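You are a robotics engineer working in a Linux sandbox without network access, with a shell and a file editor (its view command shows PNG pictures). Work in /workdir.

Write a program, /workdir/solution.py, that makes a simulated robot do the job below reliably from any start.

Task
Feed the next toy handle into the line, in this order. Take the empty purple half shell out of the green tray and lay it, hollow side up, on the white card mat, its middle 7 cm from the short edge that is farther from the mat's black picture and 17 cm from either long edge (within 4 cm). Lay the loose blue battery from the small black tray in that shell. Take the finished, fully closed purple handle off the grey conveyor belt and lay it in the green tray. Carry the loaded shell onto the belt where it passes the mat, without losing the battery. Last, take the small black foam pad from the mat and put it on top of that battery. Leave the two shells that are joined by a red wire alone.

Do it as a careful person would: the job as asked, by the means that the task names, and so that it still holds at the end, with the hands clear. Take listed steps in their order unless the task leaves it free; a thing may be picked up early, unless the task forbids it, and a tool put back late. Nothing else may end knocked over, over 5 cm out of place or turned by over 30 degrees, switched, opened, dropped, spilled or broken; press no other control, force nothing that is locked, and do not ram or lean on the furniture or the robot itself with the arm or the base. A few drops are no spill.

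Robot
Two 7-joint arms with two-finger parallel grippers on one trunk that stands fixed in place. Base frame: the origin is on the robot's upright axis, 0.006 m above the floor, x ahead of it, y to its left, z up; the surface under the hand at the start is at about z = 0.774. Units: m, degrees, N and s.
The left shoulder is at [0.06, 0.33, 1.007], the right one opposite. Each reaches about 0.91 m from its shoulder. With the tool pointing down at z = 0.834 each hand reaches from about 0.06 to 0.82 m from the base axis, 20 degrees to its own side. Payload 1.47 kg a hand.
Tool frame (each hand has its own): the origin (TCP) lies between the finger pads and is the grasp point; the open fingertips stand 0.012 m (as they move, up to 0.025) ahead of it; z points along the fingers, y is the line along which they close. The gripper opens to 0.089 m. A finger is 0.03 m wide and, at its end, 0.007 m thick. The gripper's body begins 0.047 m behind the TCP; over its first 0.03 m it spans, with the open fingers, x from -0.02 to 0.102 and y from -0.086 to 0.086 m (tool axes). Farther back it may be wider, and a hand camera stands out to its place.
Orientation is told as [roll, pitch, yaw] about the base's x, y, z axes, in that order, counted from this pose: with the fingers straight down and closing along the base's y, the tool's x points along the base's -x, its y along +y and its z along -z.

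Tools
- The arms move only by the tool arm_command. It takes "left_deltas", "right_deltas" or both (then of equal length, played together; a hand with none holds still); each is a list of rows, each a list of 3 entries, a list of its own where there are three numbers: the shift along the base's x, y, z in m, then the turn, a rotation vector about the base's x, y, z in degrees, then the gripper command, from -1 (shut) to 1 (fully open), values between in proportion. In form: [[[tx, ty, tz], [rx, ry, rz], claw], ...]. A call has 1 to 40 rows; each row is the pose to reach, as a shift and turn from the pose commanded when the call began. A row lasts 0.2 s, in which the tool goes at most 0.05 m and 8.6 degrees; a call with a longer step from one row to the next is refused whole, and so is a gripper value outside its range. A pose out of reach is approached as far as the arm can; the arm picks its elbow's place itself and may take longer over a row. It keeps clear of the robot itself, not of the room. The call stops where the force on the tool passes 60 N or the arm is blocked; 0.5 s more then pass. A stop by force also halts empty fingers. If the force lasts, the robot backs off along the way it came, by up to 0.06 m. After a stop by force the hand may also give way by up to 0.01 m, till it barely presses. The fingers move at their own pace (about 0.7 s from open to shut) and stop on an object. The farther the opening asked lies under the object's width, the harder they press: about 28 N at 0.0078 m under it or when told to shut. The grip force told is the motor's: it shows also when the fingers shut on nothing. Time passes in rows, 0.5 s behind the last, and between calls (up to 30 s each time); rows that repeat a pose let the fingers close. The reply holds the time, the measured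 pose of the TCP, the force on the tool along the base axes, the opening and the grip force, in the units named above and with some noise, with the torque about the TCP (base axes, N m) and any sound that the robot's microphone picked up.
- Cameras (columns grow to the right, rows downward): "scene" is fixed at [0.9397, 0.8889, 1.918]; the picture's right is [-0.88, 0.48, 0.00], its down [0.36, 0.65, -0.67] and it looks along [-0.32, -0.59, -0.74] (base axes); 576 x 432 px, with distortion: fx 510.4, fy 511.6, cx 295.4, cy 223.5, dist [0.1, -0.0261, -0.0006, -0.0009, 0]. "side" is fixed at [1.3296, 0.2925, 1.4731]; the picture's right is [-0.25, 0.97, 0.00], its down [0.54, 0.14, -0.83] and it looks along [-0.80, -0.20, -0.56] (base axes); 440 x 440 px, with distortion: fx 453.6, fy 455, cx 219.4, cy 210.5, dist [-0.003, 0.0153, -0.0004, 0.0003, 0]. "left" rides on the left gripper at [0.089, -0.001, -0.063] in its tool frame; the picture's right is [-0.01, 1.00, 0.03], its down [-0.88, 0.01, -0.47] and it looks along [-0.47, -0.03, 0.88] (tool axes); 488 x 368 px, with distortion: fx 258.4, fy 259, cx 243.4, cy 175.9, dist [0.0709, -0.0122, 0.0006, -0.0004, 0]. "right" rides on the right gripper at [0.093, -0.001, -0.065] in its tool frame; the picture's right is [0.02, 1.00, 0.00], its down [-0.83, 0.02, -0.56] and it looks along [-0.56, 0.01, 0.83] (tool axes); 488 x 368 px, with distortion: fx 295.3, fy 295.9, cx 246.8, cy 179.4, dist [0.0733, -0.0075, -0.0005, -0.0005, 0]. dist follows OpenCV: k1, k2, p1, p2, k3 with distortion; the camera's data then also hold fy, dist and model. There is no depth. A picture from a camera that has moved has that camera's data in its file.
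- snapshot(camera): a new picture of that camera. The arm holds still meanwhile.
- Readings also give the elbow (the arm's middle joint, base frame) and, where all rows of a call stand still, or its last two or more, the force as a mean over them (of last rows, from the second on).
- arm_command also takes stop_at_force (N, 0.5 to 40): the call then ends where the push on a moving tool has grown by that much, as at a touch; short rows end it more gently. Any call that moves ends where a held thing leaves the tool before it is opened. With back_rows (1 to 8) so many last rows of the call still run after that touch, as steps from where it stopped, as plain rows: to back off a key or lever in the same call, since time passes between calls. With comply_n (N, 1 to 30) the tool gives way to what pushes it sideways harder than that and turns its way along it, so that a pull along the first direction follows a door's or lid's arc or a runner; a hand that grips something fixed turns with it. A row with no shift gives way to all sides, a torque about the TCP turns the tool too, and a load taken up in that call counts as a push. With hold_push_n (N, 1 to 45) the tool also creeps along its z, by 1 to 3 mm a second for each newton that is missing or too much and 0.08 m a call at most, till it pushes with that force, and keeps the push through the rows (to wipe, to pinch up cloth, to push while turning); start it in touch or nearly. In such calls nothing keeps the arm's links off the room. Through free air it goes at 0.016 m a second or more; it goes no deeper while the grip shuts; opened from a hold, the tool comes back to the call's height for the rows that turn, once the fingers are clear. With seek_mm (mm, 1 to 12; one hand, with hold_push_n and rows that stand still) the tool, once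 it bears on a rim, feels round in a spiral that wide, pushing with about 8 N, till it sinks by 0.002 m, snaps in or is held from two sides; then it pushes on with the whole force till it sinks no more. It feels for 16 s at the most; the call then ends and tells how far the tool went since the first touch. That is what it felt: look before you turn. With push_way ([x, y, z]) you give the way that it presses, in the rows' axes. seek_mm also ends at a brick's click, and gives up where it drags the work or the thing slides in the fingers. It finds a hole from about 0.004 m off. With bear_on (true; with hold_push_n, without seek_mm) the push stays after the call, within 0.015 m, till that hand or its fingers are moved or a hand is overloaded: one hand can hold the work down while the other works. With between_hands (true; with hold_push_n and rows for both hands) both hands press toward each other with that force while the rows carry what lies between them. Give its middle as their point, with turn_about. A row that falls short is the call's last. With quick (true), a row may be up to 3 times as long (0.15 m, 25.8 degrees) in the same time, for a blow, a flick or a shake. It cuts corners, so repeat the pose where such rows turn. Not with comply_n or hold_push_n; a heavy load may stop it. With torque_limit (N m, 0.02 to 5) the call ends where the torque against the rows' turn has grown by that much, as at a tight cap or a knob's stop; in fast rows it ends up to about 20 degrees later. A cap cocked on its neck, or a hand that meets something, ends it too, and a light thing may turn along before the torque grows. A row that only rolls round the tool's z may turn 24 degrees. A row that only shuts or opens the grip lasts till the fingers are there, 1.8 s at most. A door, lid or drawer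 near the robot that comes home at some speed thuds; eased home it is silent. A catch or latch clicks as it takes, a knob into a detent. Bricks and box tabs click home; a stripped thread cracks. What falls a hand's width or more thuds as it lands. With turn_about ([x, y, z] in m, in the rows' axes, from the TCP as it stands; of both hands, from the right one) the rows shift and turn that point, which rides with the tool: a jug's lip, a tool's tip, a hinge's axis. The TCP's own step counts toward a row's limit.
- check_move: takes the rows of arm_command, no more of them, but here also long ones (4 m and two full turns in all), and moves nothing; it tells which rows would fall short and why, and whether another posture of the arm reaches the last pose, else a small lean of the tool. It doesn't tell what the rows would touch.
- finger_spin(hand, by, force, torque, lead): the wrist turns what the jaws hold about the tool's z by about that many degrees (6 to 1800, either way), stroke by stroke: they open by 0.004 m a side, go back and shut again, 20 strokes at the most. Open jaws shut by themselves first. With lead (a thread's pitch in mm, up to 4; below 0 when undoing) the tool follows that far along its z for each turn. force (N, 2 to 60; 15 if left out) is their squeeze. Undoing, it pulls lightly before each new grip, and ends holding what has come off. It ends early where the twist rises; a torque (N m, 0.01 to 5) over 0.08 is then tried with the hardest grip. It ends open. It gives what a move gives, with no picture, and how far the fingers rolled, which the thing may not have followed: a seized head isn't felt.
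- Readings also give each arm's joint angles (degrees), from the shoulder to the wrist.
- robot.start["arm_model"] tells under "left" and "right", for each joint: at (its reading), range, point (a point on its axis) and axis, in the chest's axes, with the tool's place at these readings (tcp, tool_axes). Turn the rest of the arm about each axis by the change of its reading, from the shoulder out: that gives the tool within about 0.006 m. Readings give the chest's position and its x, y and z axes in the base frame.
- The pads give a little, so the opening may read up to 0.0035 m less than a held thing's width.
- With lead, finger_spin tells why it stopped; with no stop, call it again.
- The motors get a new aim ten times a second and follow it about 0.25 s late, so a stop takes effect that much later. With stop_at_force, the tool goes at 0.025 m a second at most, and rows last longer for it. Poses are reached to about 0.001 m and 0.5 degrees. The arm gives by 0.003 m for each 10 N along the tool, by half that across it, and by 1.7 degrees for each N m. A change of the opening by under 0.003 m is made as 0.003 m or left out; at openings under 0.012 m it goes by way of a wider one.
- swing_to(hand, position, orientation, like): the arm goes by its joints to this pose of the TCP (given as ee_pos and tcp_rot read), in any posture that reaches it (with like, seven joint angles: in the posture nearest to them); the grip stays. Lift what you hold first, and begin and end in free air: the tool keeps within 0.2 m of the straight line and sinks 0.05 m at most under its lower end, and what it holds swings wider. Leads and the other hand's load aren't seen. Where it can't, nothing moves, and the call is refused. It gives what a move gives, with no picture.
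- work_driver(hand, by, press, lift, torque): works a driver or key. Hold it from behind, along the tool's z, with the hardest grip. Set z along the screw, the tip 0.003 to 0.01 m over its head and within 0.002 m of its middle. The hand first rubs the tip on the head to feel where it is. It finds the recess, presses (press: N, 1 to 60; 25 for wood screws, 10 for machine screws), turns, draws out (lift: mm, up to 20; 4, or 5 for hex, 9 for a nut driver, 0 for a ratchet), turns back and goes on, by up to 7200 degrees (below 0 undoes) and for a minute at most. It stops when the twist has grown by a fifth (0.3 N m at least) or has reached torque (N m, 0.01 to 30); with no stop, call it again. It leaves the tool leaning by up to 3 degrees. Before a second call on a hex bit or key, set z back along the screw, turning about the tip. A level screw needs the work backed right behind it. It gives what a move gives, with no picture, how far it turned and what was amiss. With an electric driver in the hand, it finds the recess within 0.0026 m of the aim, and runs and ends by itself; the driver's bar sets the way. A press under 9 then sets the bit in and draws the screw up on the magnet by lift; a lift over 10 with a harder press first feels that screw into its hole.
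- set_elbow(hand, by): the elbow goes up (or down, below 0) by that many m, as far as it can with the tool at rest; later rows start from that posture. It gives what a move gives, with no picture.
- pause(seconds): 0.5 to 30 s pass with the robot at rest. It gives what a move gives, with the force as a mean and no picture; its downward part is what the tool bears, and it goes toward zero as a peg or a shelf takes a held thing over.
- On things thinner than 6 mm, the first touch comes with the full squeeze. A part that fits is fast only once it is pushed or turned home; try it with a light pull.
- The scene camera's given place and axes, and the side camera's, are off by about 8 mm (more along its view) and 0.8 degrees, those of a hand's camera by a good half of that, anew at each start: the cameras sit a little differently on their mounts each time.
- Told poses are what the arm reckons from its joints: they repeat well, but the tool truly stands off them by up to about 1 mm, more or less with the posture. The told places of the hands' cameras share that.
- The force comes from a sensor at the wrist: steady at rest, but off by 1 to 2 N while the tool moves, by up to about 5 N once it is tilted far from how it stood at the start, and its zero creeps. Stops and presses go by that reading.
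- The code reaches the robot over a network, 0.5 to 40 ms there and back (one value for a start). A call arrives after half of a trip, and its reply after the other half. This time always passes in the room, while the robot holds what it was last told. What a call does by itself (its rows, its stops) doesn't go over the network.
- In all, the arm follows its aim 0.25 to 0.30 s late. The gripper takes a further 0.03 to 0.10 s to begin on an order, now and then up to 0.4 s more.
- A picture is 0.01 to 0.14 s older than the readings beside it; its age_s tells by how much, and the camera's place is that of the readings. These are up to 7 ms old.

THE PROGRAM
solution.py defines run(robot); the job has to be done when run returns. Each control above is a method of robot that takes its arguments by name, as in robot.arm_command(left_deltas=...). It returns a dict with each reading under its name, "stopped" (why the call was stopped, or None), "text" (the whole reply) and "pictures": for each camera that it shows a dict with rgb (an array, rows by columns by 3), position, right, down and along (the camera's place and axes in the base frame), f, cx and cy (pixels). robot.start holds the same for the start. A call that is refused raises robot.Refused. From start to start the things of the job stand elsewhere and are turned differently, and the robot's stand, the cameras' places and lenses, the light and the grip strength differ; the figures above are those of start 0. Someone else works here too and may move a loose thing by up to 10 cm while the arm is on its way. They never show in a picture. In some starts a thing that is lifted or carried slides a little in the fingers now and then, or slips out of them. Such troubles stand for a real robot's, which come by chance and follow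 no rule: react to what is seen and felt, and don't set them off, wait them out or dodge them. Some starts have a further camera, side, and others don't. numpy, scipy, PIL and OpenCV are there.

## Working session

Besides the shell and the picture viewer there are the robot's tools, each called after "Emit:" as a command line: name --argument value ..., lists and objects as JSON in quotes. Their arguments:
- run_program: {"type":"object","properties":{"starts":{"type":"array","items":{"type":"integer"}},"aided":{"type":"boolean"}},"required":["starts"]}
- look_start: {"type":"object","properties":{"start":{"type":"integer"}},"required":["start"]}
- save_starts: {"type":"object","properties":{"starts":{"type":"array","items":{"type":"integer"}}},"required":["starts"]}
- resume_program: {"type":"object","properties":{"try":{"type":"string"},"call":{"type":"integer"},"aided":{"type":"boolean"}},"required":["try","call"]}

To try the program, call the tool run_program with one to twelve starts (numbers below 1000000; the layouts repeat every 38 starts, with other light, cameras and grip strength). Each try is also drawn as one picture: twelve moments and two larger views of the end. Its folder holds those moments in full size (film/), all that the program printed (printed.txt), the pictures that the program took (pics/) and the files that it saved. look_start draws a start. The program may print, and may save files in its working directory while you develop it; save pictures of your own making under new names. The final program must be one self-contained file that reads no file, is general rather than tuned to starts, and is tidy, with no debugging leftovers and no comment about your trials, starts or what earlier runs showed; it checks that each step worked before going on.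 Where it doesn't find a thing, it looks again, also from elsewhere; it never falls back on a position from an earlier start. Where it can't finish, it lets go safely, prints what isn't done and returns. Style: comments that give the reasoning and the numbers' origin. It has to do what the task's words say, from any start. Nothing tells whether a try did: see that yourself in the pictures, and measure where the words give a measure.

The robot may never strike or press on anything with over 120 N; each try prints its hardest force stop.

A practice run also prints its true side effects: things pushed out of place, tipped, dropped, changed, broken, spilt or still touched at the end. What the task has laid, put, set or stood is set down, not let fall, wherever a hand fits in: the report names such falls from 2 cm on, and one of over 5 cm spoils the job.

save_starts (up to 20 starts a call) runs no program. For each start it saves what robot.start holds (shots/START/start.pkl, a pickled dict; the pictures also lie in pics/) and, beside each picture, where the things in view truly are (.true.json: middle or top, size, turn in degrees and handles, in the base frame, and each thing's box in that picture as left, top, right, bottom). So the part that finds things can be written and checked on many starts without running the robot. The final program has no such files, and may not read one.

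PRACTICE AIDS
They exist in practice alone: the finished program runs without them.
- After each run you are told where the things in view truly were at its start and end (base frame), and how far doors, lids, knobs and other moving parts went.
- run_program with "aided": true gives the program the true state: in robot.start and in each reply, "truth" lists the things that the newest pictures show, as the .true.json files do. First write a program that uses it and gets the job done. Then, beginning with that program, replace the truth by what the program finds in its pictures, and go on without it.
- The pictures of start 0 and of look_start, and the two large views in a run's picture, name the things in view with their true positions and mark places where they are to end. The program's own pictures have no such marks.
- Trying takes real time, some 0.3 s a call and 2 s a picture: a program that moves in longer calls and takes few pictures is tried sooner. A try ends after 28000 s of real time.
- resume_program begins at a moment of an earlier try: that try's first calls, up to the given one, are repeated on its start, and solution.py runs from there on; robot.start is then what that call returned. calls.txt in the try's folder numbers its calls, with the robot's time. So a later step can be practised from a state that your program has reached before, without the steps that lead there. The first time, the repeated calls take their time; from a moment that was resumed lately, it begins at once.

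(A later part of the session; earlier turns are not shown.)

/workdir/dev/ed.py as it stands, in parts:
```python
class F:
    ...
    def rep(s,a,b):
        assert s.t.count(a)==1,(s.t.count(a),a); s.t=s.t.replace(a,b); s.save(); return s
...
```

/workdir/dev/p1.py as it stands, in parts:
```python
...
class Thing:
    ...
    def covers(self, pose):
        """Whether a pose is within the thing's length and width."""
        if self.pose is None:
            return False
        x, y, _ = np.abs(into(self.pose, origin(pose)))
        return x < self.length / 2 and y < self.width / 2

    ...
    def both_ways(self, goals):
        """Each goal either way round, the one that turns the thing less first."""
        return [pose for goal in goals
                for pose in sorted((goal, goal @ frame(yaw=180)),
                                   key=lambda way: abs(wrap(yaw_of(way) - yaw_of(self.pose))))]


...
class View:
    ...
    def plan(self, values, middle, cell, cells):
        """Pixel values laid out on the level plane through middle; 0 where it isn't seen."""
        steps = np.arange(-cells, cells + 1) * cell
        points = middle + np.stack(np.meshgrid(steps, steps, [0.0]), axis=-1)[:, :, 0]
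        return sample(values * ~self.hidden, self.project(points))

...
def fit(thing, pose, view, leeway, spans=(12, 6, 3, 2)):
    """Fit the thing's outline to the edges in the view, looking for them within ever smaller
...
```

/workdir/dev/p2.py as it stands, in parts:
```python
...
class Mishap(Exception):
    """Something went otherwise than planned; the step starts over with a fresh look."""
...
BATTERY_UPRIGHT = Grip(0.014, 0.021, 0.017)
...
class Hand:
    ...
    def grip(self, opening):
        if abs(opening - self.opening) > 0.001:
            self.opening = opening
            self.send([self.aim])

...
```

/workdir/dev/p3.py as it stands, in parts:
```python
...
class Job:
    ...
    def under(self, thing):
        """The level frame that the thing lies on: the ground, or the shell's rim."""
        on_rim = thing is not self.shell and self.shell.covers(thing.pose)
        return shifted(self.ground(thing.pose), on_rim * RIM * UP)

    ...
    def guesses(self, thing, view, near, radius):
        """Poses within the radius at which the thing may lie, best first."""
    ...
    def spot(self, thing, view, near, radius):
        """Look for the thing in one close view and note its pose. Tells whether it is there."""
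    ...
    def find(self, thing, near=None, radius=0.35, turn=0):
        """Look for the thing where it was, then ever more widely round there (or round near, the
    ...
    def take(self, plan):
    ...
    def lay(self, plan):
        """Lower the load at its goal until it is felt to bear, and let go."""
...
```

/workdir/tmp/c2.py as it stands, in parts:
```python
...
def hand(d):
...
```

```bash
cd /workdir && sed -n '331,$p' dev/p3.py; cat dev/mk dev/wrap.py dev/res.py
```

```text
        hand, plan = plan.hand, self.home_in(plan, self.shell, 0.04)
        slid = origin(plan.held @ hand.sits)[0]
        # Under 1.5 mm, the picture is less sure than the grasp was.
        pose = plan.goal @ frame((-slid * (abs(slid) > 0.0015), 0, 0)) @ plan.held
        hand.move(shifted(pose, 0.01 * UP), 0.08)
        if not hand.move(pose, 0.01, TOUCH):
            hand.rise(0.003)
        self.let_go(plan)

    def bring(self, thing, grip, goals, lay, stops=(), stop_grip=None):
        """Take the thing and lay it at one of the goals, either way round. Where no one grasp
        does for both ends, it is laid at one of the stops, from which the next round goes on."""
        start, goals = self.under(thing), thing.both_ways(goals)
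        plan = self.plan(thing, grip, start, goals)
        if not plan:
            stops = islice((stop for stop in stops if self.plan(thing, grip, stop, goals)), 15)
            plan, lay = self.plan(thing, stop_grip or grip, start, thing.both_ways(stops)), self.lay
        if not plan:
            raise Mishap(f"no hand can get at the {thing.name}")
        self.take(plan)
        lay(plan)

    def bring_shell(self, goals):
        """Like bring(); but where no finger fits beside the shell, it is first slid free."""
        shell = self.shell
        plan = self.plan(shell, SHELL_SIDES, self.under(shell), shell.both_ways(goals))
        if plan:
            self.take(plan)
            self.lay(plan)
        elif self.tray.covers(shell.pose):
            self.draw_shell(self.tray.pose)
        else:
            self.draw_shell(next(self.free_places(shell), goals[0]))

    # ---- sliding things that the fingers can't get round

    def draw_shell(self, toward):
        """Slide the shell sideways, away from the wall that it lies against. If merely pushed it
        would roll, so its free wall is pinched, beside the battery bay."""
        start = self.ground(self.shell.pose)
        off = np.clip(into(start, origin(toward))[1], -0.07, 0.07)
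        wall = frame((BAY, 0.0164 * np.sign(off), 0))
        plan = self.plan(self.shell, SHELL_WALL, start @ wall,
                         [start @ wall @ frame((0, part * off, 0)) for part in (0.9, 0.7, 0.5)])
        if not plan:
            raise Mishap("no hand can get at the shell")
        hand, pose = plan.hand, self.hover(plan)
        hand.move(shifted(pose, 0.012 * UP), 0.025, TOUCH)
        hand.move(pose, 0.01, TOUCH)
        if origin(hand.pose)[2] > origin(pose)[2] + 0.002:
            raise Mishap("the fingers didn't get into the shell")
        hand.grip(0)
        way = origin(plan.goal) - origin(plan.start)
        hand.move(shifted(hand.aim, way + 0.001 * UP), 0.025, 2 * TOUCH)
        self.let_go(plan._replace(goal=shifted(start, way)))

    def draw_battery(self):
        """The black tray's floor is hardly wider than the opened fingers, so the battery is slid
        onto its middle line, with its back caught in the gap between the fingertips."""
        along, across, _ = into(self.dish.pose, origin(self.battery.pose))
        middle = self.ground(self.dish.pose @ frame((along, 0, 0)))
        plan = self.plan(self.battery, BATTERY_BACK, self.ground(self.battery.pose),
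                         self.battery.both_ways([middle])[:1])
        if not plan:
            raise Mishap("no hand can get at the battery")
        # More than 15 mm off the middle line, the outer finger would land on the tray's rim.
        inward = (np.clip(across, -0.015, 0.015) - across) * middle[:3, 1]
        hand, pose = plan.hand, shifted(self.hover(plan), inward)
        if not hand.move(pose, 0.025, TOUCH) or hand.move(shifted(pose, -0.012 * UP), 0.006, TOUCH):
            raise Mishap("the fingertips didn't come to rest on the battery")
        hand.rise(-0.0007)  # by the arm's give, a press of some 2 N
        sunk = (origin(hand.aim) - origin(pose)) * UP
        hand.move(shifted(plan.goal @ plan.held, sunk), 0.01, 2 * TOUCH)
        self.battery.pose = middle
        hand.rise(0.02, 0.04)

    def seat_battery(self):
        """The battery lies with one end up on a stop of the bay. Shut fingers sweep along just over
        the rim and push that end till it drops in, under their reach."""
        along = into(self.shell.pose, origin(self.battery.pose))[0]
        side = np.sign(along - BAY)
        start, end = (self.ground(self.shell.pose) @ frame((x, 0, 0), 90)
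                      for x in (along + side * 0.04, BAY + side * 0.027))
        plan = self.plan(self.battery, OVER_RIM, start, [end])
        if plan:
            self.go(plan.hand, shifted(start @ plan.held, 0.02 * UP))
            plan.hand.grip(0)
            if plan.hand.move(start @ plan.held, 0.025, TOUCH):
                plan.hand.move(end @ plan.held, 0.01, TOUCH)
            plan.hand.rise(0.02, 0.04)

    # ---- what lies in the shell; it is looked at from the side, so that a thing that lies too
    # high isn't mistaken for one that lies too far along

    def battery_in_shell(self):
        view = self.find(self.shell, turn=90)
        match, pose = search(self.battery, view, origin(self.shell.pose) - 0.005 * UP, 0.08)[0]
        along, across, _ = into(self.shell.pose, origin(pose))
        pose, share = fit(self.battery, self.shell.pose @ frame((along, 0, -0.006)), view,
                          (0.004, 0.0003, 0.005, 0.3, 8, 0.1))
        if match < FAIR_MATCH or abs(across) > 0.012 or share < FAIR_FIT:
            return False
        self.battery.pose = pose
        return True

    def pad_on_shell(self):
        view = self.find(self.shell, turn=90)
        seat = self.shell.pose @ frame((BAY, 0, self.pad.rest))
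        others = [pose for _, pose in search_block(self.pad, [view], origin(seat), 0.08)]
        for guess in [seat] + others:
            pose, share = fit(self.pad, guess, view, (0.005, 0.003, 0.0005, 8, 1, 3), (8, 4, 2))
            if share > GOOD_FIT and self.shell.covers(pose):
                self.pad.pose = pose
                return True
        return False

    # ---- the steps; each looks, and either finds its work done (True) or does something about it

    def survey(self):
        """Find the mat and the green tray, calibrate the cameras, measure the bench's height."""
        self.stand_back()
        bench = frame((0.5, 0, 0))  # with the radius below, all that the hands reach
        self.find(self.mat, bench, 0.6, 90)
        spot = frame(out_of(self.mat.pose, SHELL_SPOT), yaw_of(self.belt_frame()))
        levels = []
        for hand in list(self.hands):
            self.go(hand, shifted(spot, 0.07 * UP))
            hand.grip(0.04)
            if not hand.calibrate():
                raise Mishap(f"the {hand.name} camera doesn't see its fingers")
            levels.append(self.feel_level(hand, spot))
            spot[2, 3] = self.level = self.belt_level = np.mean(levels)
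            if len(levels) == 1:    # the mat once more, now that level and camera are known
                self.note_wired(self.find(self.mat, turn=90))
        self.find(self.tray, bench, 0.6)
        return True

    def note_wired(self, view):
        """Whatever is purple on the mat before the work begins is the wired pair."""
        xs, ys = np.arange(-0.26, 0.26, 0.004), np.arange(-MAT_EDGE, MAT_EDGE, 0.004)
        grid = out_of(self.mat.pose, box(xs, ys, (0.015,))).reshape(len(xs), len(ys), 3)
        mask = (sample(purple(view), view.project(grid)) > 0).astype(np.uint8)
        # Opening the mask takes out the thin blue lines of the picture.
        points = grid[cv2.morphologyEx(mask, cv2.MORPH_OPEN, np.ones((3, 3), np.uint8)) > 0]
        self.wired = np.vstack([points, points + 0.01 * UP])

    def shell_to_mat(self):
        view = self.find(self.shell, self.tray.pose, 0.2)
        if apart(self.shell.pose, self.tray.pose) < 0.15:
            self.spot(self.tray, view, self.tray.pose, 0.12)
        spot = self.ground(self.mat.pose @ frame(SHELL_SPOT, 90))
        if apart(self.shell.pose, spot) < 0.02:     # half of what is allowed
            if not ribbed(view, self.shell.pose):
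                raise Mishap("the shell doesn't lie hollow side up")
            return True
        self.bring_shell([spot @ frame(yaw=yaw) for yaw in (0, 15, -15)])
        return False

    def battery_to_shell(self):
        battery = self.battery
        if battery.pose is not None and not self.dish.covers(battery.pose):
            if self.battery_in_shell():
                # Seated, it seems to slope by under 5 degrees; up on a stop, by about 10.
                along = into(self.shell.pose, origin(battery.pose))[0]
                if abs(angles(battery.pose)[1]) < 7 and abs(along - BAY) < 0.006:
                    return True
                self.seat_battery()
                return self.battery_in_shell()
        between = frame((origin(self.shell.pose) + origin(self.tray.pose)) / 2)
        self.spot(self.dish, self.find(battery, between, 0.4), battery.pose, 0.06)
        # The fingers don't fit into the cradle: they stop just over the rim, and the battery
        # settles the last centimetre.
        goals = [self.ground(self.shell.pose) @ frame((BAY, 0, RIM - 0.001))]
        if self.dish.covers(battery.pose) and not self.plan(
                battery, BATTERY_UPRIGHT, self.under(battery), battery.both_ways(goals)):
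            self.draw_battery()
        else:
            self.bring(battery, BATTERY_SIDES, goals, self.lay_in_shell,
                       self.free_places(battery), BATTERY_ENDS)
        return False

    def handle_to_tray(self):
        belt = self.belt_frame()
        view = self.find(self.handle, belt @ frame((0.15, 0, 0)), 0.46)
        if apart(self.handle.pose, self.tray.pose) < 0.2:
            self.spot(self.tray, view, self.tray.pose, 0.12)
        if all(self.tray.covers(self.handle.pose @ frame((x, 0, 0))) for x in (-0.09, 0.09)):
            return True
        goals = [self.ground(self.tray.pose @ frame((x, 0, 0), yaw))
                 for x in (0, 0.015, -0.015) for yaw in (0, 14, -14, 28, -28)]
        # Too far for the hand that reaches the tray, it is first moved along the belt.
        along = into(belt, origin(self.tray.pose))[1]
        stops = [self.ground(belt @ frame((0.12, along + shift, 0), yaw))
                 for shift in (0.15, 0.05, 0.25) for yaw in (0, 20, -20, 40, 60)]
        self.bring(self.handle, HANDLE_SIDES, goals, self.lay_in_tray, stops)
        return False

    def shell_to_belt(self):
        if self.belt_spot is None:
            self.choose_belt_spot()
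        if not self.battery_to_shell():     # this looks at shell and battery, before and after
            return False
        if apart(self.shell.pose, self.belt_spot) < 0.015:
            return True
        self.bring_shell([self.belt_spot])
        return False

    def choose_belt_spot(self):
        """A place in front of the mat, as near to the belt's middle (15 cm out) as lets the pad be
        brought there, too: along the belt, or else across it, where a leaning hand gets farther."""
        belt = self.belt_frame()
        spots = [self.ground(belt @ frame((out, along, 0), yaw))
                 for yaw, least in ((90, 0.1), (-90, 0.1), (0, 0.13))
                 for out in np.arange(0.16, least - 0.005, -0.01) for along in (-0.05, 0, 0.05)]
        plan = self.plan(self.pad, PAD_SIDES, self.ground(self.mat.pose @ frame(PICTURE)), spots)
        if not plan:
            raise Mishap("no hand reaches the belt")
        spot = shifted(plan.goal, -0.01 * belt[:3, 0])  # some reach to spare
        yaw, pitch, _ = angles(plan.held)
        level = self.feel_level(plan.hand, spot @ frame(yaw=yaw), -pitch)
        if level > self.level + 0.01:
            raise Mishap("something lies on the belt where the shell is to go")
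        self.belt_level = level
        self.belt_spot = self.ground(spot)

    def pad_to_battery(self):
        if self.pad.pose is not None and self.pad_on_shell():
            along, across, _ = into(self.shell.pose, origin(self.pad.pose))
            if abs(along - BAY) < 0.012 and abs(across) < 0.006:    # its middle is over the cell
                return True
        else:
            self.find(self.pad, self.mat.pose @ frame(PICTURE), 0.25)
        # The pad would roll on the round cell. A little off the middle, its edge bears on a rib;
        # standing on its narrow face, it has to be turned for that.
        on_edge = abs(self.pad.pose[2, 1]) > 0.7
        seat = frame((BAY + 0.003, 0.0018, RIM + 0.0015), 15 * on_edge)
        self.bring(self.pad, PAD_SIDES, [self.ground(self.shell.pose) @ seat], self.lay_in_shell,
                   self.free_places(self.pad), PAD_ENDS)
        return False

    def stand_back(self):
        for hand in self.hands:
            self.park(hand)
        return True

    def recover(self):
        """Put whatever is still held back where it was, and get the hand clear."""
        hand, plan = self.hands[0], self.last_taken
        try:
            if hand.load:
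                self.lay(plan._replace(goal=plan.start, held=plan.taken))
            self.clear(hand)
            if hand.wound():
                self.straighten(hand)
        except self.troubles as trouble:
            print("While getting clear:", trouble)

    def complete(self, step):
        for _ in range(ROUNDS):
            try:
                if step():
                    return True
            except self.troubles as trouble:
                print("Trying again:", trouble)
                self.recover()
        return False


def run(robot):
    job = Job(robot)
    steps = [("find the mat and the green tray", job.survey),
             ("lay the empty shell on the mat", job.shell_to_mat),
             ("lay the battery in the shell", job.battery_to_shell),
             ("lay the finished handle in the green tray", job.handle_to_tray),
             ("carry the loaded shell onto the belt", job.shell_to_belt),
             ("put the foam pad on the battery", job.pad_to_battery)]
    while steps and job.complete(steps[0][1]):
        steps.pop(0)
    job.complete(job.stand_back)
    print("Not done: " + "; ".join(words for words, _ in steps) if steps else "All steps are done.")
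#!/bin/bash
cd /workdir; cat dev/p1.py dev/p2.py dev/p3.py > dev/sol.py
cp dev/sol.py solution.py; for f in "$@"; do cat dev/$f.py >> solution.py; done; python3 -m py_compile solution.py && wc -l dev/sol.py


# ======================= development logging =======================
import pickle, traceback, time
np.set_printoptions(precision=4,suppress=True,linewidth=220)
_LOG=open('log.txt','w'); _PICS=[]; _T={}; _J=[None]; _LAST={}
_NAMES={'shell':'spare back shell','battery':'spare battery','handle':'finished handle number eleven','pad':'foam pad','green tray':'shell tray','black tray':'small parts tray','mat':'card mat_top'}
def _log(*a): _LOG.write(' '.join(map(str,a))+'\n'); _LOG.flush()
_print=print
def print(*a): _log('KEY PRINT',*a); _print(*a)
def _upd(d):
    for t in d.get('truth',[]): _T[t['name']+('_top' if 'top' in t else '')]=t
def _true(name):
    t=_T.get(_NAMES.get(name))
    if not t: return None
    if 'corners' in t:
        K=np.array(t['corners']); e=max((K[1]-K[0],K[2]-K[1]),key=np.linalg.norm); return frame(t['centre'],np.degrees(np.arctan2(e[1],e[0])))
    if name=='mat': return frame(t['top'],t['yaw']%180)
    return frame(t['centre'],t['yaw']+90)@frame({'shell':(-.0004,0,.0093),'handle':(-.0033,0,0),'green tray':(0,0,.022),'black tray':(0,0,.009)}.get(name,(0,0,0)))
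class _Spy:
    def __init__(s,r): s.r=r; s.Refused=r.Refused; s.start=r.start; _upd(r.start); _LAST.update({k:v for k,v in r.start.items() if k!='pictures'})
    def __getattr__(s,n): return getattr(s.r,n)
    def arm_command(s,**kw):
        h='left' if 'left_deltas' in kw else 'right'; L=s.r.arm_command(**kw); _upd(L); _LAST.update(L)
        _log(' ',h[0],L['time'],'n',len(kw[h+'_deltas']),L[h+'_ee_pos'],np.round(angles(frame((0,0,0),*L[h+'_tcp_rot'][::-1])@frame(yaw=180))).astype(int),'w',L[h+'_width'],L[h+'_finger_force'],'F',L[h+'_wrist_force'],'q',np.round(L[h+'_joint angles']).astype(int),'T' if 'stop_at_force' in kw else '',('TOUCH' if 'as was asked' in L['stopped'] else 'KEY '+L['stopped']) if L['stopped'] else '',*['KEY '+k+str(v) for k,v in L.items() if not k.startswith(('left_','right_','left joints','right joints','chest','t','pictures','stop'))])
        return L
    def pause(s,**kw):
        L=s.r.pause(**kw); _log('  pause',L['left_finger_force'],L['right_finger_force']); _LAST.update(L); return L
    def swing_to(s,**kw):
        L=s.r.swing_to(**kw); h=kw['hand']; _log('  swing',_LAST[h+'_joint angles'],'->',L['time'],L[h+'_ee_pos'],L[h+'_joint angles'],'KEY '+L['stopped'] if L['stopped'] else ''); _LAST.update(L); return L
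    def snapshot(s,camera):
        d=s.r.snapshot(camera=camera); _upd(d); J=_J[0]; x={}
        if J:
            x={'level':J.level,'belt_level':J.belt_level,'poses':{t.name:t.pose for t in vars(J).values() if isinstance(t,Thing)}}
            for h in J.hands:
                if h.name==camera: x.update(mount_error=h.mount_error,cast=h.cast,hand=h.pose,width=h.width,load=h.load and h.load.name)
        tag='/'.join(f.name for f in traceback.extract_stack()[:-1] if f.name in vars(Job) or f.name=='calibrate').replace('complete/','')
        _PICS.append((camera,tag,{**_LAST,**d,**x,'fits':[],'T':dict(_T)})); _log('snap',len(_PICS)-1,camera,tag)
        if x.get('load') and _true(x['load']) is not None: _log('    in hand',x['load'],np.round(into(x['hand'],origin(_true(x['load'])))*1e3,1),_T[_NAMES[x['load']]].get('tilt'))
        return d
_fit=fit
def fit(thing,pose,views,*a,**k):
    P,q=_fit(thing,pose,views,*a,**k); t=_true(thing.name)
    _log('    fit',thing.name,'q %.2f'%q,origin(P),np.round(angles(P),1),*(['err',np.round(into(t,origin(P))*1e3,1),'%.1f'%wrap(yaw_of(P)-yaw_of(t),thing.period)] if t is not None else []))
    _PICS[-1][2]['fits'].append((thing.name,thing.solid(P),q,P)); return P,q
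_ribbed=ribbed
def ribbed(view,pose):
    lines = box(np.arange(-0.07, 0.04, 0.001), (-0.011, -0.009, -0.007, 0.007, 0.009, 0.011), (0,))
    light = sample(view.light, view.project(out_of(pose, lines))[None]).reshape(-1, 2, 3).mean(2)
    _log('    ribs',np.abs(2 * light[3:-3] - light[:-6] - light[6:]).mean(axis=0).min()); return _ribbed(view,pose)
_search=search
def search(thing,*a):
    f=_search(thing,*a); _log('    search',thing.name,*['%.2f %s'%(m,np.round(origin(p)[:2],3)) for m,p in f if m>.15]); return f
_search_block=search_block
def search_block(thing,*a):
    f=_search_block(thing,*a); _log('    block',len(a[0]),*['%.2f %s'%(m,np.round(origin(p)[:2],3)) for m,p in f if m>.15]); return f
_complete=Job.complete
def complete(self,step):
    pickle.dump({'time':_LAST['time'],'cams':list(self.robot.start['pictures']),'poses':{k:t.pose for k,t in vars(self).items() if isinstance(t,Thing)},'vars':{k:v for k,v in vars(self).items() if isinstance(v,(float,bool,np.ndarray))},
      'hands':[(h.name,{k:getattr(h,k) for k in('mount_error','cast','aim','opening','heading')}) for h in self.hands]},open(f'state_{step.__name__.strip("<>")}.pkl','wb'))
    _J[0]=self; r=_complete(self,step); _log('KEY STEP',step.__name__,r,'t',_LAST['time']); return r
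Job.complete=complete
_T0={}
def _spy_result(n):
    f=getattr(Job,n)
    def g(self):
        ok=f(self); r=ok and np.linalg.inv(self.shell.pose)@getattr(self,n.split('_')[0]).pose; _log('    LIES',n,ok and (np.round(origin(r)*1e3,1),np.round(angles(r),1))); return ok
    setattr(Job,n,g)
for _n in ('battery_in_shell','pad_on_shell'): _spy_result(_n)
def _judge(s):
    if not _T: return
    s.snapshot('scene'); S,B,P,H,G=map(_true,('shell','battery','pad','handle','green tray')); belt=_T['conveyor belt_top']
    r=lambda a:np.round(a*1e3).astype(int)
    _log('KEY END shell',r(into(frame(belt['top'],belt['yaw']),origin(S))),_T['spare back shell']['tilt'],'bat',r(into(S,origin(B))),_T['spare battery']['tilt'],'pad',P is not None and r(into(S,origin(P))),_T.get('foam pad',{}).get('tilt'),'handle',r(into(G,origin(H))))
_run=run
def run(robot):
    try: s=_Spy(robot); _T0.update(_T); _run(s); _judge(s)
    except Exception: _log('KEY',traceback.format_exc()); raise
    finally: pickle.dump(_PICS,open('log.pkl','wb'))
"""res.py run step -> dev/resume.py; prints the call to resume from"""
import sys,pickle,base64
r,step=sys.argv[1:3]; b=open(f'/workdir/runs/{r}/state_{step}.pkl','rb').read(); t=pickle.loads(b)['time']
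C=[l.split() for l in open(f'/workdir/runs/{r}/calls.txt') if l[0].isdigit()]
print('call',min((c for c in C if c[3]!='snapshot'),key=lambda c:abs(float(c[1])-t))[0])
open('/workdir/dev/resume.py','w').write(f'''
import base64
_S=pickle.loads(base64.b64decode({base64.b64encode(b)!r}))
def _job(robot):
    robot.start={{**robot.pause(seconds=0.5),'pictures':dict.fromkeys(_S['cams'])}}; _LAST.update(robot.start)
    j=Job(robot); vars(j).update(_S['vars']); H={{h.name:h for h in j.hands}}; j.hands=[H[n] for n,_ in _S['hands']]
    for n,d in _S['hands']: vars(H[n]).update(d)
    for k,p in _S['poses'].items(): getattr(j,k).pose=p
    _J[0]=j; return j
def _run(robot):
    j=_job(robot); names=['shell_to_mat','battery_to_shell','handle_to_tray','shell_to_belt','pad_to_battery']
    for n in names[names.index({step!r}):]:
        if not j.complete(getattr(j,n)): break
    j.park(j.hands[0])
''')
```

```bash
cd /workdir && cat dev/ed.py; cat tmp/c2.py; cat tmp/q1.py; cat dev/key dev/lg dev/sv.py; cat dev/x3.py
```

```text
class F:
    def __init__(s,n): s.p=f'/workdir/dev/{n}.py'; s.t=open(s.p).read()
    def rep(s,a,b):
        assert s.t.count(a)==1,(s.t.count(a),a); s.t=s.t.replace(a,b); s.save(); return s
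    def span(s,a,b,new):
        i=s.t.index(a); j=s.t.index(b,i) if b else len(s.t); s.t=s.t[:i]+new+s.t[j:]; s.save(); return s
    def save(s): open(s.p,'w').write(s.t)
"""offline check of all finders: fixed views of saved starts, and logged hand views"""
import sys,glob,json,pickle,collections; sys.path.insert(0,'/workdir/dev'); sys.path.insert(0,'/workdir/tmp')
from sv import *
from c1 import truth
cv2.setNumThreads(1)
def job():
    j=Job.__new__(Job); j.level=j.belt_level=.774; j.mat,j.pad=mat_model(),pad_model(); j.shell,j.handle,j.battery=shell_model(),handle_model(),battery_model()
    j.tray=tray_model("green tray",(0.117,0.077),(0.123,0.083),0.043,green); j.dish=tray_model("black tray",(0.055,0.0235),(0.0605,0.029),0.016,globals().get('black_on_bench',black)); j.wired=np.zeros((0,3)); return j
def fixed(d):
    out=[]; T=truth(d); S=pickle.load(open(d+'/start.pkl','rb')); j=job(); z=T['card mat_top']['top'][2]
    for c in('scene',):
        v=View(S['pictures'][c])
        for th,at,mid,r in((j.mat,T['card mat_top']['top'],(.5,0,.774),.6),(j.tray,T['shell tray_top']['top'],(.5,0,z+.043),.6),(j.handle,T['finished handle number eleven']['centre'],(*T['finished handle number eleven']['centre'][:2],z+.017),.1)):
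            m,p=search(th,v,np.array(mid),r)[0]; out.append((('fixed',th.name),m,np.linalg.norm((origin(p)-at)[:2])*1e3,d[-3:]))
    return out
def hand(d):
    out=[]; d=d.split('/')[-1]; seen=collections.Counter()
    for k,e in enumerate(load(d)):
        c,tag,x=e
        if 'hand' not in x or x['load']: continue
        for n in {f[0] for f in x['fits']}-{'pad','fingertips'}:
            if n=='battery' and 'in_shell' in tag: continue
            _,_,q,P=max((f for f in x['fits'] if f[0]==n),key=lambda f:f[2]); kind=tag.split('/')[-1]; seen[n,kind,tag.split('/')[0]]+=1
            if seen[n,kind,tag.split('/')[0]]>2 or (q<.48 and n!='black tray') or (n=='handle' and q<.6): continue
            j=job(); j.level,j.belt_level=x['level'],x['belt_level']; j.mat.pose=x['poses']['mat'] if n!='mat' else None; th=[t for t in vars(j).values() if getattr(t,'name','')==n][0]; v=view(e)
            if np.ndim(x['cast'])==0: h=v.hidden; v=View(x['pictures'][c]); v.hidden=h
            Q=[0]; import sol; f0=sol.fit
            def f(*a): r=f0(*a); Q.append(r[1]); return r
            sol.fit=f
            if kind=='hover': th.pose=x['poses'][n]; j.still_there(th,v)
            elif n=='black tray': j.spot(th,v,[f for f in x['fits'] if f[0]=='battery'][-1][3],.06)
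            else: th.pose=P; j.spot(th,v,P,.13)
            sol.fit=f0; out.append(((kind,n),max(Q),apart(th.pose,P)*1e3 if th.pose is not None else 999,f'{d[-4:]}:{k}'))
    return out
if __name__=='__main__':
    from multiprocessing import Pool
    R=collections.defaultdict(list)
    with Pool(2) as p:
        for o in p.map(fixed,glob.glob('/workdir/shots/*'))+p.map(hand,[d for pat in sys.argv[1:] for d in glob.glob(f'/workdir/runs/{pat}_*')]):
            for k,*r in o: R[k].append(r)
    for k,v in sorted(R.items()):
        v.sort(); w=sorted(v,key=lambda r:-r[1]); print(*k,len(v),'med %.2f'%v[len(v)//2][0],*['%.2f@%s'%(r[0],r[2]) for r in v[:3]],'| off med %.1f'%w[len(w)//2][1],*['%.1f@%s'%(r[1],r[2]) for r in w[:5]])
"""fit shares and search matches by kind of look"""
import sys,glob,re,collections,numpy as np
R=collections.defaultdict(list)
for pat in sys.argv[1:]:
  for d in sorted(glob.glob(f'/workdir/runs/{pat}_*')):
    best={}
    for l in open(d+'/log.txt'):
        w=l.split()
        if l.startswith('snap'): k=w[1]; tag=(w[3].split('/')[-1] if 'wide_views' not in w[3] else 'wide'+w[2][0].replace('r','l')) if len(w)>3 else ''
        m=re.match(r' +(fit|search|ribs|block) ([a-z ]*?|\d) ?(?:q )?(\d\.\d+)',l)
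        if m: key=(m[1],m[2].strip(),tag,k); best[key]=max(best.get(key,0),float(m[3]))
    for key,v in best.items(): R[key[:3]].append((round(v,2),d[-4:]+':'+key[3]))
for k,v in sorted(R.items()):
    v.sort()
    if k[0]=='ribs': print(k,[x for x in v if x[0]<.07][-2:],[x for x in v if x[0]>=.07][:2])
    else: print(*k,len(v),'med',v[len(v)//2][0],*['%s@%s'%x for x in v[:3]])
#!/bin/bash
cd /workdir/runs; n=${1:-$(ls | tail -1 | cut -d_ -f1)}
for d in ${n}_*; do echo "== $d: $(grep 'KEY STEP' $d/log.txt | awk '{printf "%s:%s@%d ", substr($3,1,9), substr($4,1,1), $6}')"; grep -n KEY $d/log.txt | grep -v 'KEY STEP' | grep -v 'All steps' | sed -E 's/: +[lr] [0-9.]+ n .*KEY/: /' | cut -c1-170 | head -${2:-8}; done
#!/bin/bash
sed -n $2p /workdir/runs/$1/log.txt | sed -E 's/ q \[[^]]*\]//; s/, / /g; s/ +/ /g; s/\b0\././g' | cut -c1-${3:-150}
"""sv.py cols scale run:idx,idx ... -> tmp/a.png with fitted outlines"""
import sys; sys.path.insert(0,'/workdir/dev')
from util import *
from sol import *
def load(d): return pickle.load(open(f'/workdir/runs/{d}/log.pkl','rb'))
def view(e):
    c,t,d=e
    if 'hand' not in d: return View(d['pictures'][c])
    v=View(d['pictures'][c],d['mount_error'],d['cast'] if np.ndim(d['cast']) else None)
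    if 'calibrate' not in t: v.hidden|=v.cover([out_of(d['hand'],p) for p in fingers(d['width'])],3)
    return v
def draw(v,solids,k=2,g=.7):
    im=bgr(gam(np.clip(v.rgb,0,255),g)); im=cv2.resize(im,None,fx=k,fy=k,interpolation=cv2.INTER_CUBIC)
    for sol,col in solids:
        for p in v.project(v.outline(sol)[0]): cv2.circle(im,tuple(np.round((p*k+(k-1)/2)*16).astype(int)),18,col,-1,shift=4)
    return im
if __name__=='__main__':
    ims=[]
    for spec in sys.argv[3:]:
        d,ks=spec.split(':'); L=load(d)
        for k in map(int,ks.split(',')):
            im=draw(view(L[k]),[(f[1],(0,255,255)) for f in L[k][2]['fits']]); cv2.putText(im,f'{d} {k} {L[k][1]}',(5,25),0,0.8,(0,0,255),2); ims.append(im)
    mont(ims,int(sys.argv[1]),'/workdir/tmp/a.png',float(sys.argv[2])/2)
def _run(robot):
    j=_job(robot); M=j.mat.pose; B=j.belt_frame()
    def true():
        t=_T['foam pad']; return frame(t['centre'],yaw_of(_true('pad')))
    def ht(): return round((_T['foam pad']['top_z']-_T['foam pad']['centre'][2])*2e3,1)
    j.look(M@frame((.1,0,0)),.3); j.still_there=lambda t,v:True; hand=j.hands[0]; hand.holds=lambda:True
    home=j.ground(frame((.68,.1,0)))
    for hold,lean in [(h,s) for h,s in [(.0103,30),(.0103,20),(.0103,12),(.0103,0),(.0095,30),(.0072,30),(.0072,12),(.0072,0)] for _ in range(3)]:
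        j.pad.pose=true(); j.grips[j.pad].hold=.010 if ht()<12.5 else .007
        if apart(j.pad.pose,home)>.05:
            hand,held,goal=j.bring(j.pad,[home]); j.go(hand,shifted(goal@held,.001*UP)); j.let_go(hand); hand.grip(OPEN); hand.see()
        g=j.ground(true()); g=min((g,g@frame(yaw=180)),key=lambda p:abs(yaw_of(p)))@tips_at((0,0,.0027),0,lean,.014)
        hand.move(shifted(g,.02*UP)); hand.grip(.028); hand.move(g,.05); P=true(); h0=ht(); hand.grip(hold); a=(hand.width,hand.squeeze); hand.rise(.02); fs=[robot.pause(seconds=.5)[hand.name+'_finger_force'] for _ in range(8)]; hand.rise(-.0175,.03); hand.see(); b=(hand.width,hand.squeeze); Q=true(); h1=ht()
        hand.grip(.024)
        hand.rise(.03); hand.grip(OPEN); hand.see()
        _log('KEY',hold,lean,a,fs,b,'in hand',np.round(into(P,origin(Q))*1e3),h0,h1,'after',np.round(into(P,origin(true()))*1e3),ht())
        if origin(true())[2]>j.level+.02: break
def _judge(s): pass
```

```bash
cd /workdir/dev && python3 - <<'EOF'
from ed import F
F('p1').rep('''FAIR_FIT = 0.52     # of fit(): most of the outline is found, the rest may be hidden or in shadow
''','''WEAK_FIT = 0.4      # of fit(): what is left of an outline in glare or in the gripper's shadow
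FAIR_FIT = 0.52     # most of the outline is found
''').rep('''        self.walls = None       # points that fingers have to stay clear of
        self.pose = None
''','''        self.walls = None       # points that fingers have to stay clear of
        self.pose = None
        self.missed = False     # whether the fingers have failed to close on it where it lies
''')
F('p3').rep('''        for guess in self.guesses(thing, view, near, radius):
            # The footprint''','''        # The side walls of a large thing put its footprint off by up to 2 cm.
        spans = (24, 12, 6, 3, 2) if thing.width > 0.1 else (12, 6, 3, 2)
        for guess in self.guesses(thing, view, near, radius):
            # The footprint''').rep('''fit(thing, way, view, leeway),''','''fit(thing, way, view, leeway, spans),''').rep('''        if share > FAIR_FIT:
            thing.pose = pose
        return share > FAIR_FIT
''','''        if share > WEAK_FIT:
            thing.pose = pose
        return share > WEAK_FIT
''').rep('''        hand.grip(grip.wide)
        raise Mishap(f"the fingers didn't close on the {thing.name}")''','''        hand.grip(grip.wide)
        thing.missed = True
        raise Mishap(f"the fingers didn't close on the {thing.name}")''').rep('''        plan.thing.pose, plan.hand.load = plan.goal @ plan.thing.lying, None
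        plan.hand.grip''','''        plan.thing.pose, plan.thing.missed = plan.goal @ plan.thing.lying, False
        plan.hand.load = None
        plan.hand.grip''').rep('''        if plan:
            self.take(plan)
            self.lay(plan)
        elif self.tray.covers(shell.pose):
''','''        in_tray, missed, shell.missed = self.tray.covers(shell.pose), shell.missed, False
        if plan and not (in_tray and missed):
            self.take(plan)
            self.lay(plan)
        elif in_tray:
''').rep('''        self.spot(self.dish, self.find(battery, between, 0.4), battery.pose, 0.06)
''','''        view = self.find(battery, between, 0.4)
        if not self.spot(self.dish, view, battery.pose, 0.06) and self.dish.pose is None:
            self.find(self.dish, battery.pose, 0.1)
''').rep('''        if self.dish.covers(battery.pose) and not self.plan(
                battery, BATTERY_UPRIGHT, self.under(battery), battery.both_ways(goals)):
''','''        missed, battery.missed = battery.missed, False
        if self.dish.covers(battery.pose) and (missed or not self.plan(
                battery, BATTERY_UPRIGHT, self.under(battery), battery.both_ways(goals))):
''').rep('''        plan.thing.pose, plan.thing.missed = plan.goal @ plan.thing.lying, False
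        plan.hand.load = None
''','''        plan.thing.pose, plan.hand.load = plan.goal @ plan.thing.lying, None
''')
F('p1').rep("whether the fingers have failed to close on it where it lies","whether the last try to close the fingers on it failed")
EOF
./mk wrap; cd ..; python3 tmp/c2.py 017 018 020 024 029
```

```text
1262 dev/sol.py
fixed green tray 78 med 0.67 0.50@101 0.52@/22 0.52@s/0 | off med 17.5 99.0@101 87.0@104 62.8@128 59.4@134 51.0@/24
fixed handle 78 med 0.60 0.48@116 0.50@110 0.50@127 | off med 15.4 52.9@/13 42.3@127 41.8@117 35.5@/15 33.7@s/8
fixed mat 78 med 0.65 0.52@/30 0.53@100 0.58@126 | off med 19.1 66.6@100 44.8@105 42.2@/33 41.5@104 39.1@s/8
hover battery 77 med 0.96 0.76@rt22:35 0.81@rt22:38 0.89@2009:17 | off med 0.0 0.0@3814:19 0.0@2009:17 0.0@rt19:17 0.0@2011:18 0.0@1005:17
hover handle 41 med 0.94 0.84@3818:23 0.85@3803:24 0.85@3811:26 | off med 0.0 0.1@3803:24 0.1@rt13:22 0.1@3804:24 0.0@3810:24 0.0@3814:24
hover shell 121 med 0.84 0.55@3819:13 0.57@2011:12 0.57@2011:14 | off med 0.0 1.0@2011:12 0.5@3803:11 0.5@3818:11 0.5@art0:14 0.4@2011:14
look battery 98 med 0.97 0.82@rt24:28 0.92@rt32:24 0.92@2010:18 | off med 0.0 2.0@rt35:26 1.9@rt24:28 1.6@rt22:26 1.2@rt19:28 1.1@art0:27
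look black tray 77 med 0.90 0.13@rt22:34 0.18@rt22:37 0.76@3804:18 | off med 0.0 999.0@rt22:34 999.0@rt22:37 44.5@3812:21 36.6@3812:18 22.8@3815:16
look green tray 166 med 0.97 0.80@3814:8 0.82@3806:28 0.88@rt30:8 | off med 0.0 30.9@3816:8 24.4@2009:12 23.9@2009:10 2.7@3814:10 2.5@3803:10
look handle 76 med 0.98 0.92@rt30:25 0.93@3808:21 0.95@rt32:21 | off med 0.0 0.4@3805:26 0.1@2008:23 0.1@2006:26 0.1@rt22:25 0.1@3810:23
look mat 84 med 0.85 0.74@1004:3 0.75@1002:3 0.75@rt24:3 | off med 0.0 9.9@3807:3 3.5@rt24:3 3.2@1004:3 2.0@1000:3 1.8@3813:3
look shell 244 med 0.93 0.66@3803:12 0.73@3817:10 0.74@3803:10 | off med 0.1 2.0@3803:12 1.5@rt15:34 1.2@rt35:26 0.9@3819:29 0.7@3819:35
```

```bash
cd /workdir/dev && sed -i 's/self.find(self.dish, battery.pose, 0.1)/self.find(self.dish, battery.pose, 0.2)/' p3.py && ./mk wrap
```

```text
1262 dev/sol.py
```

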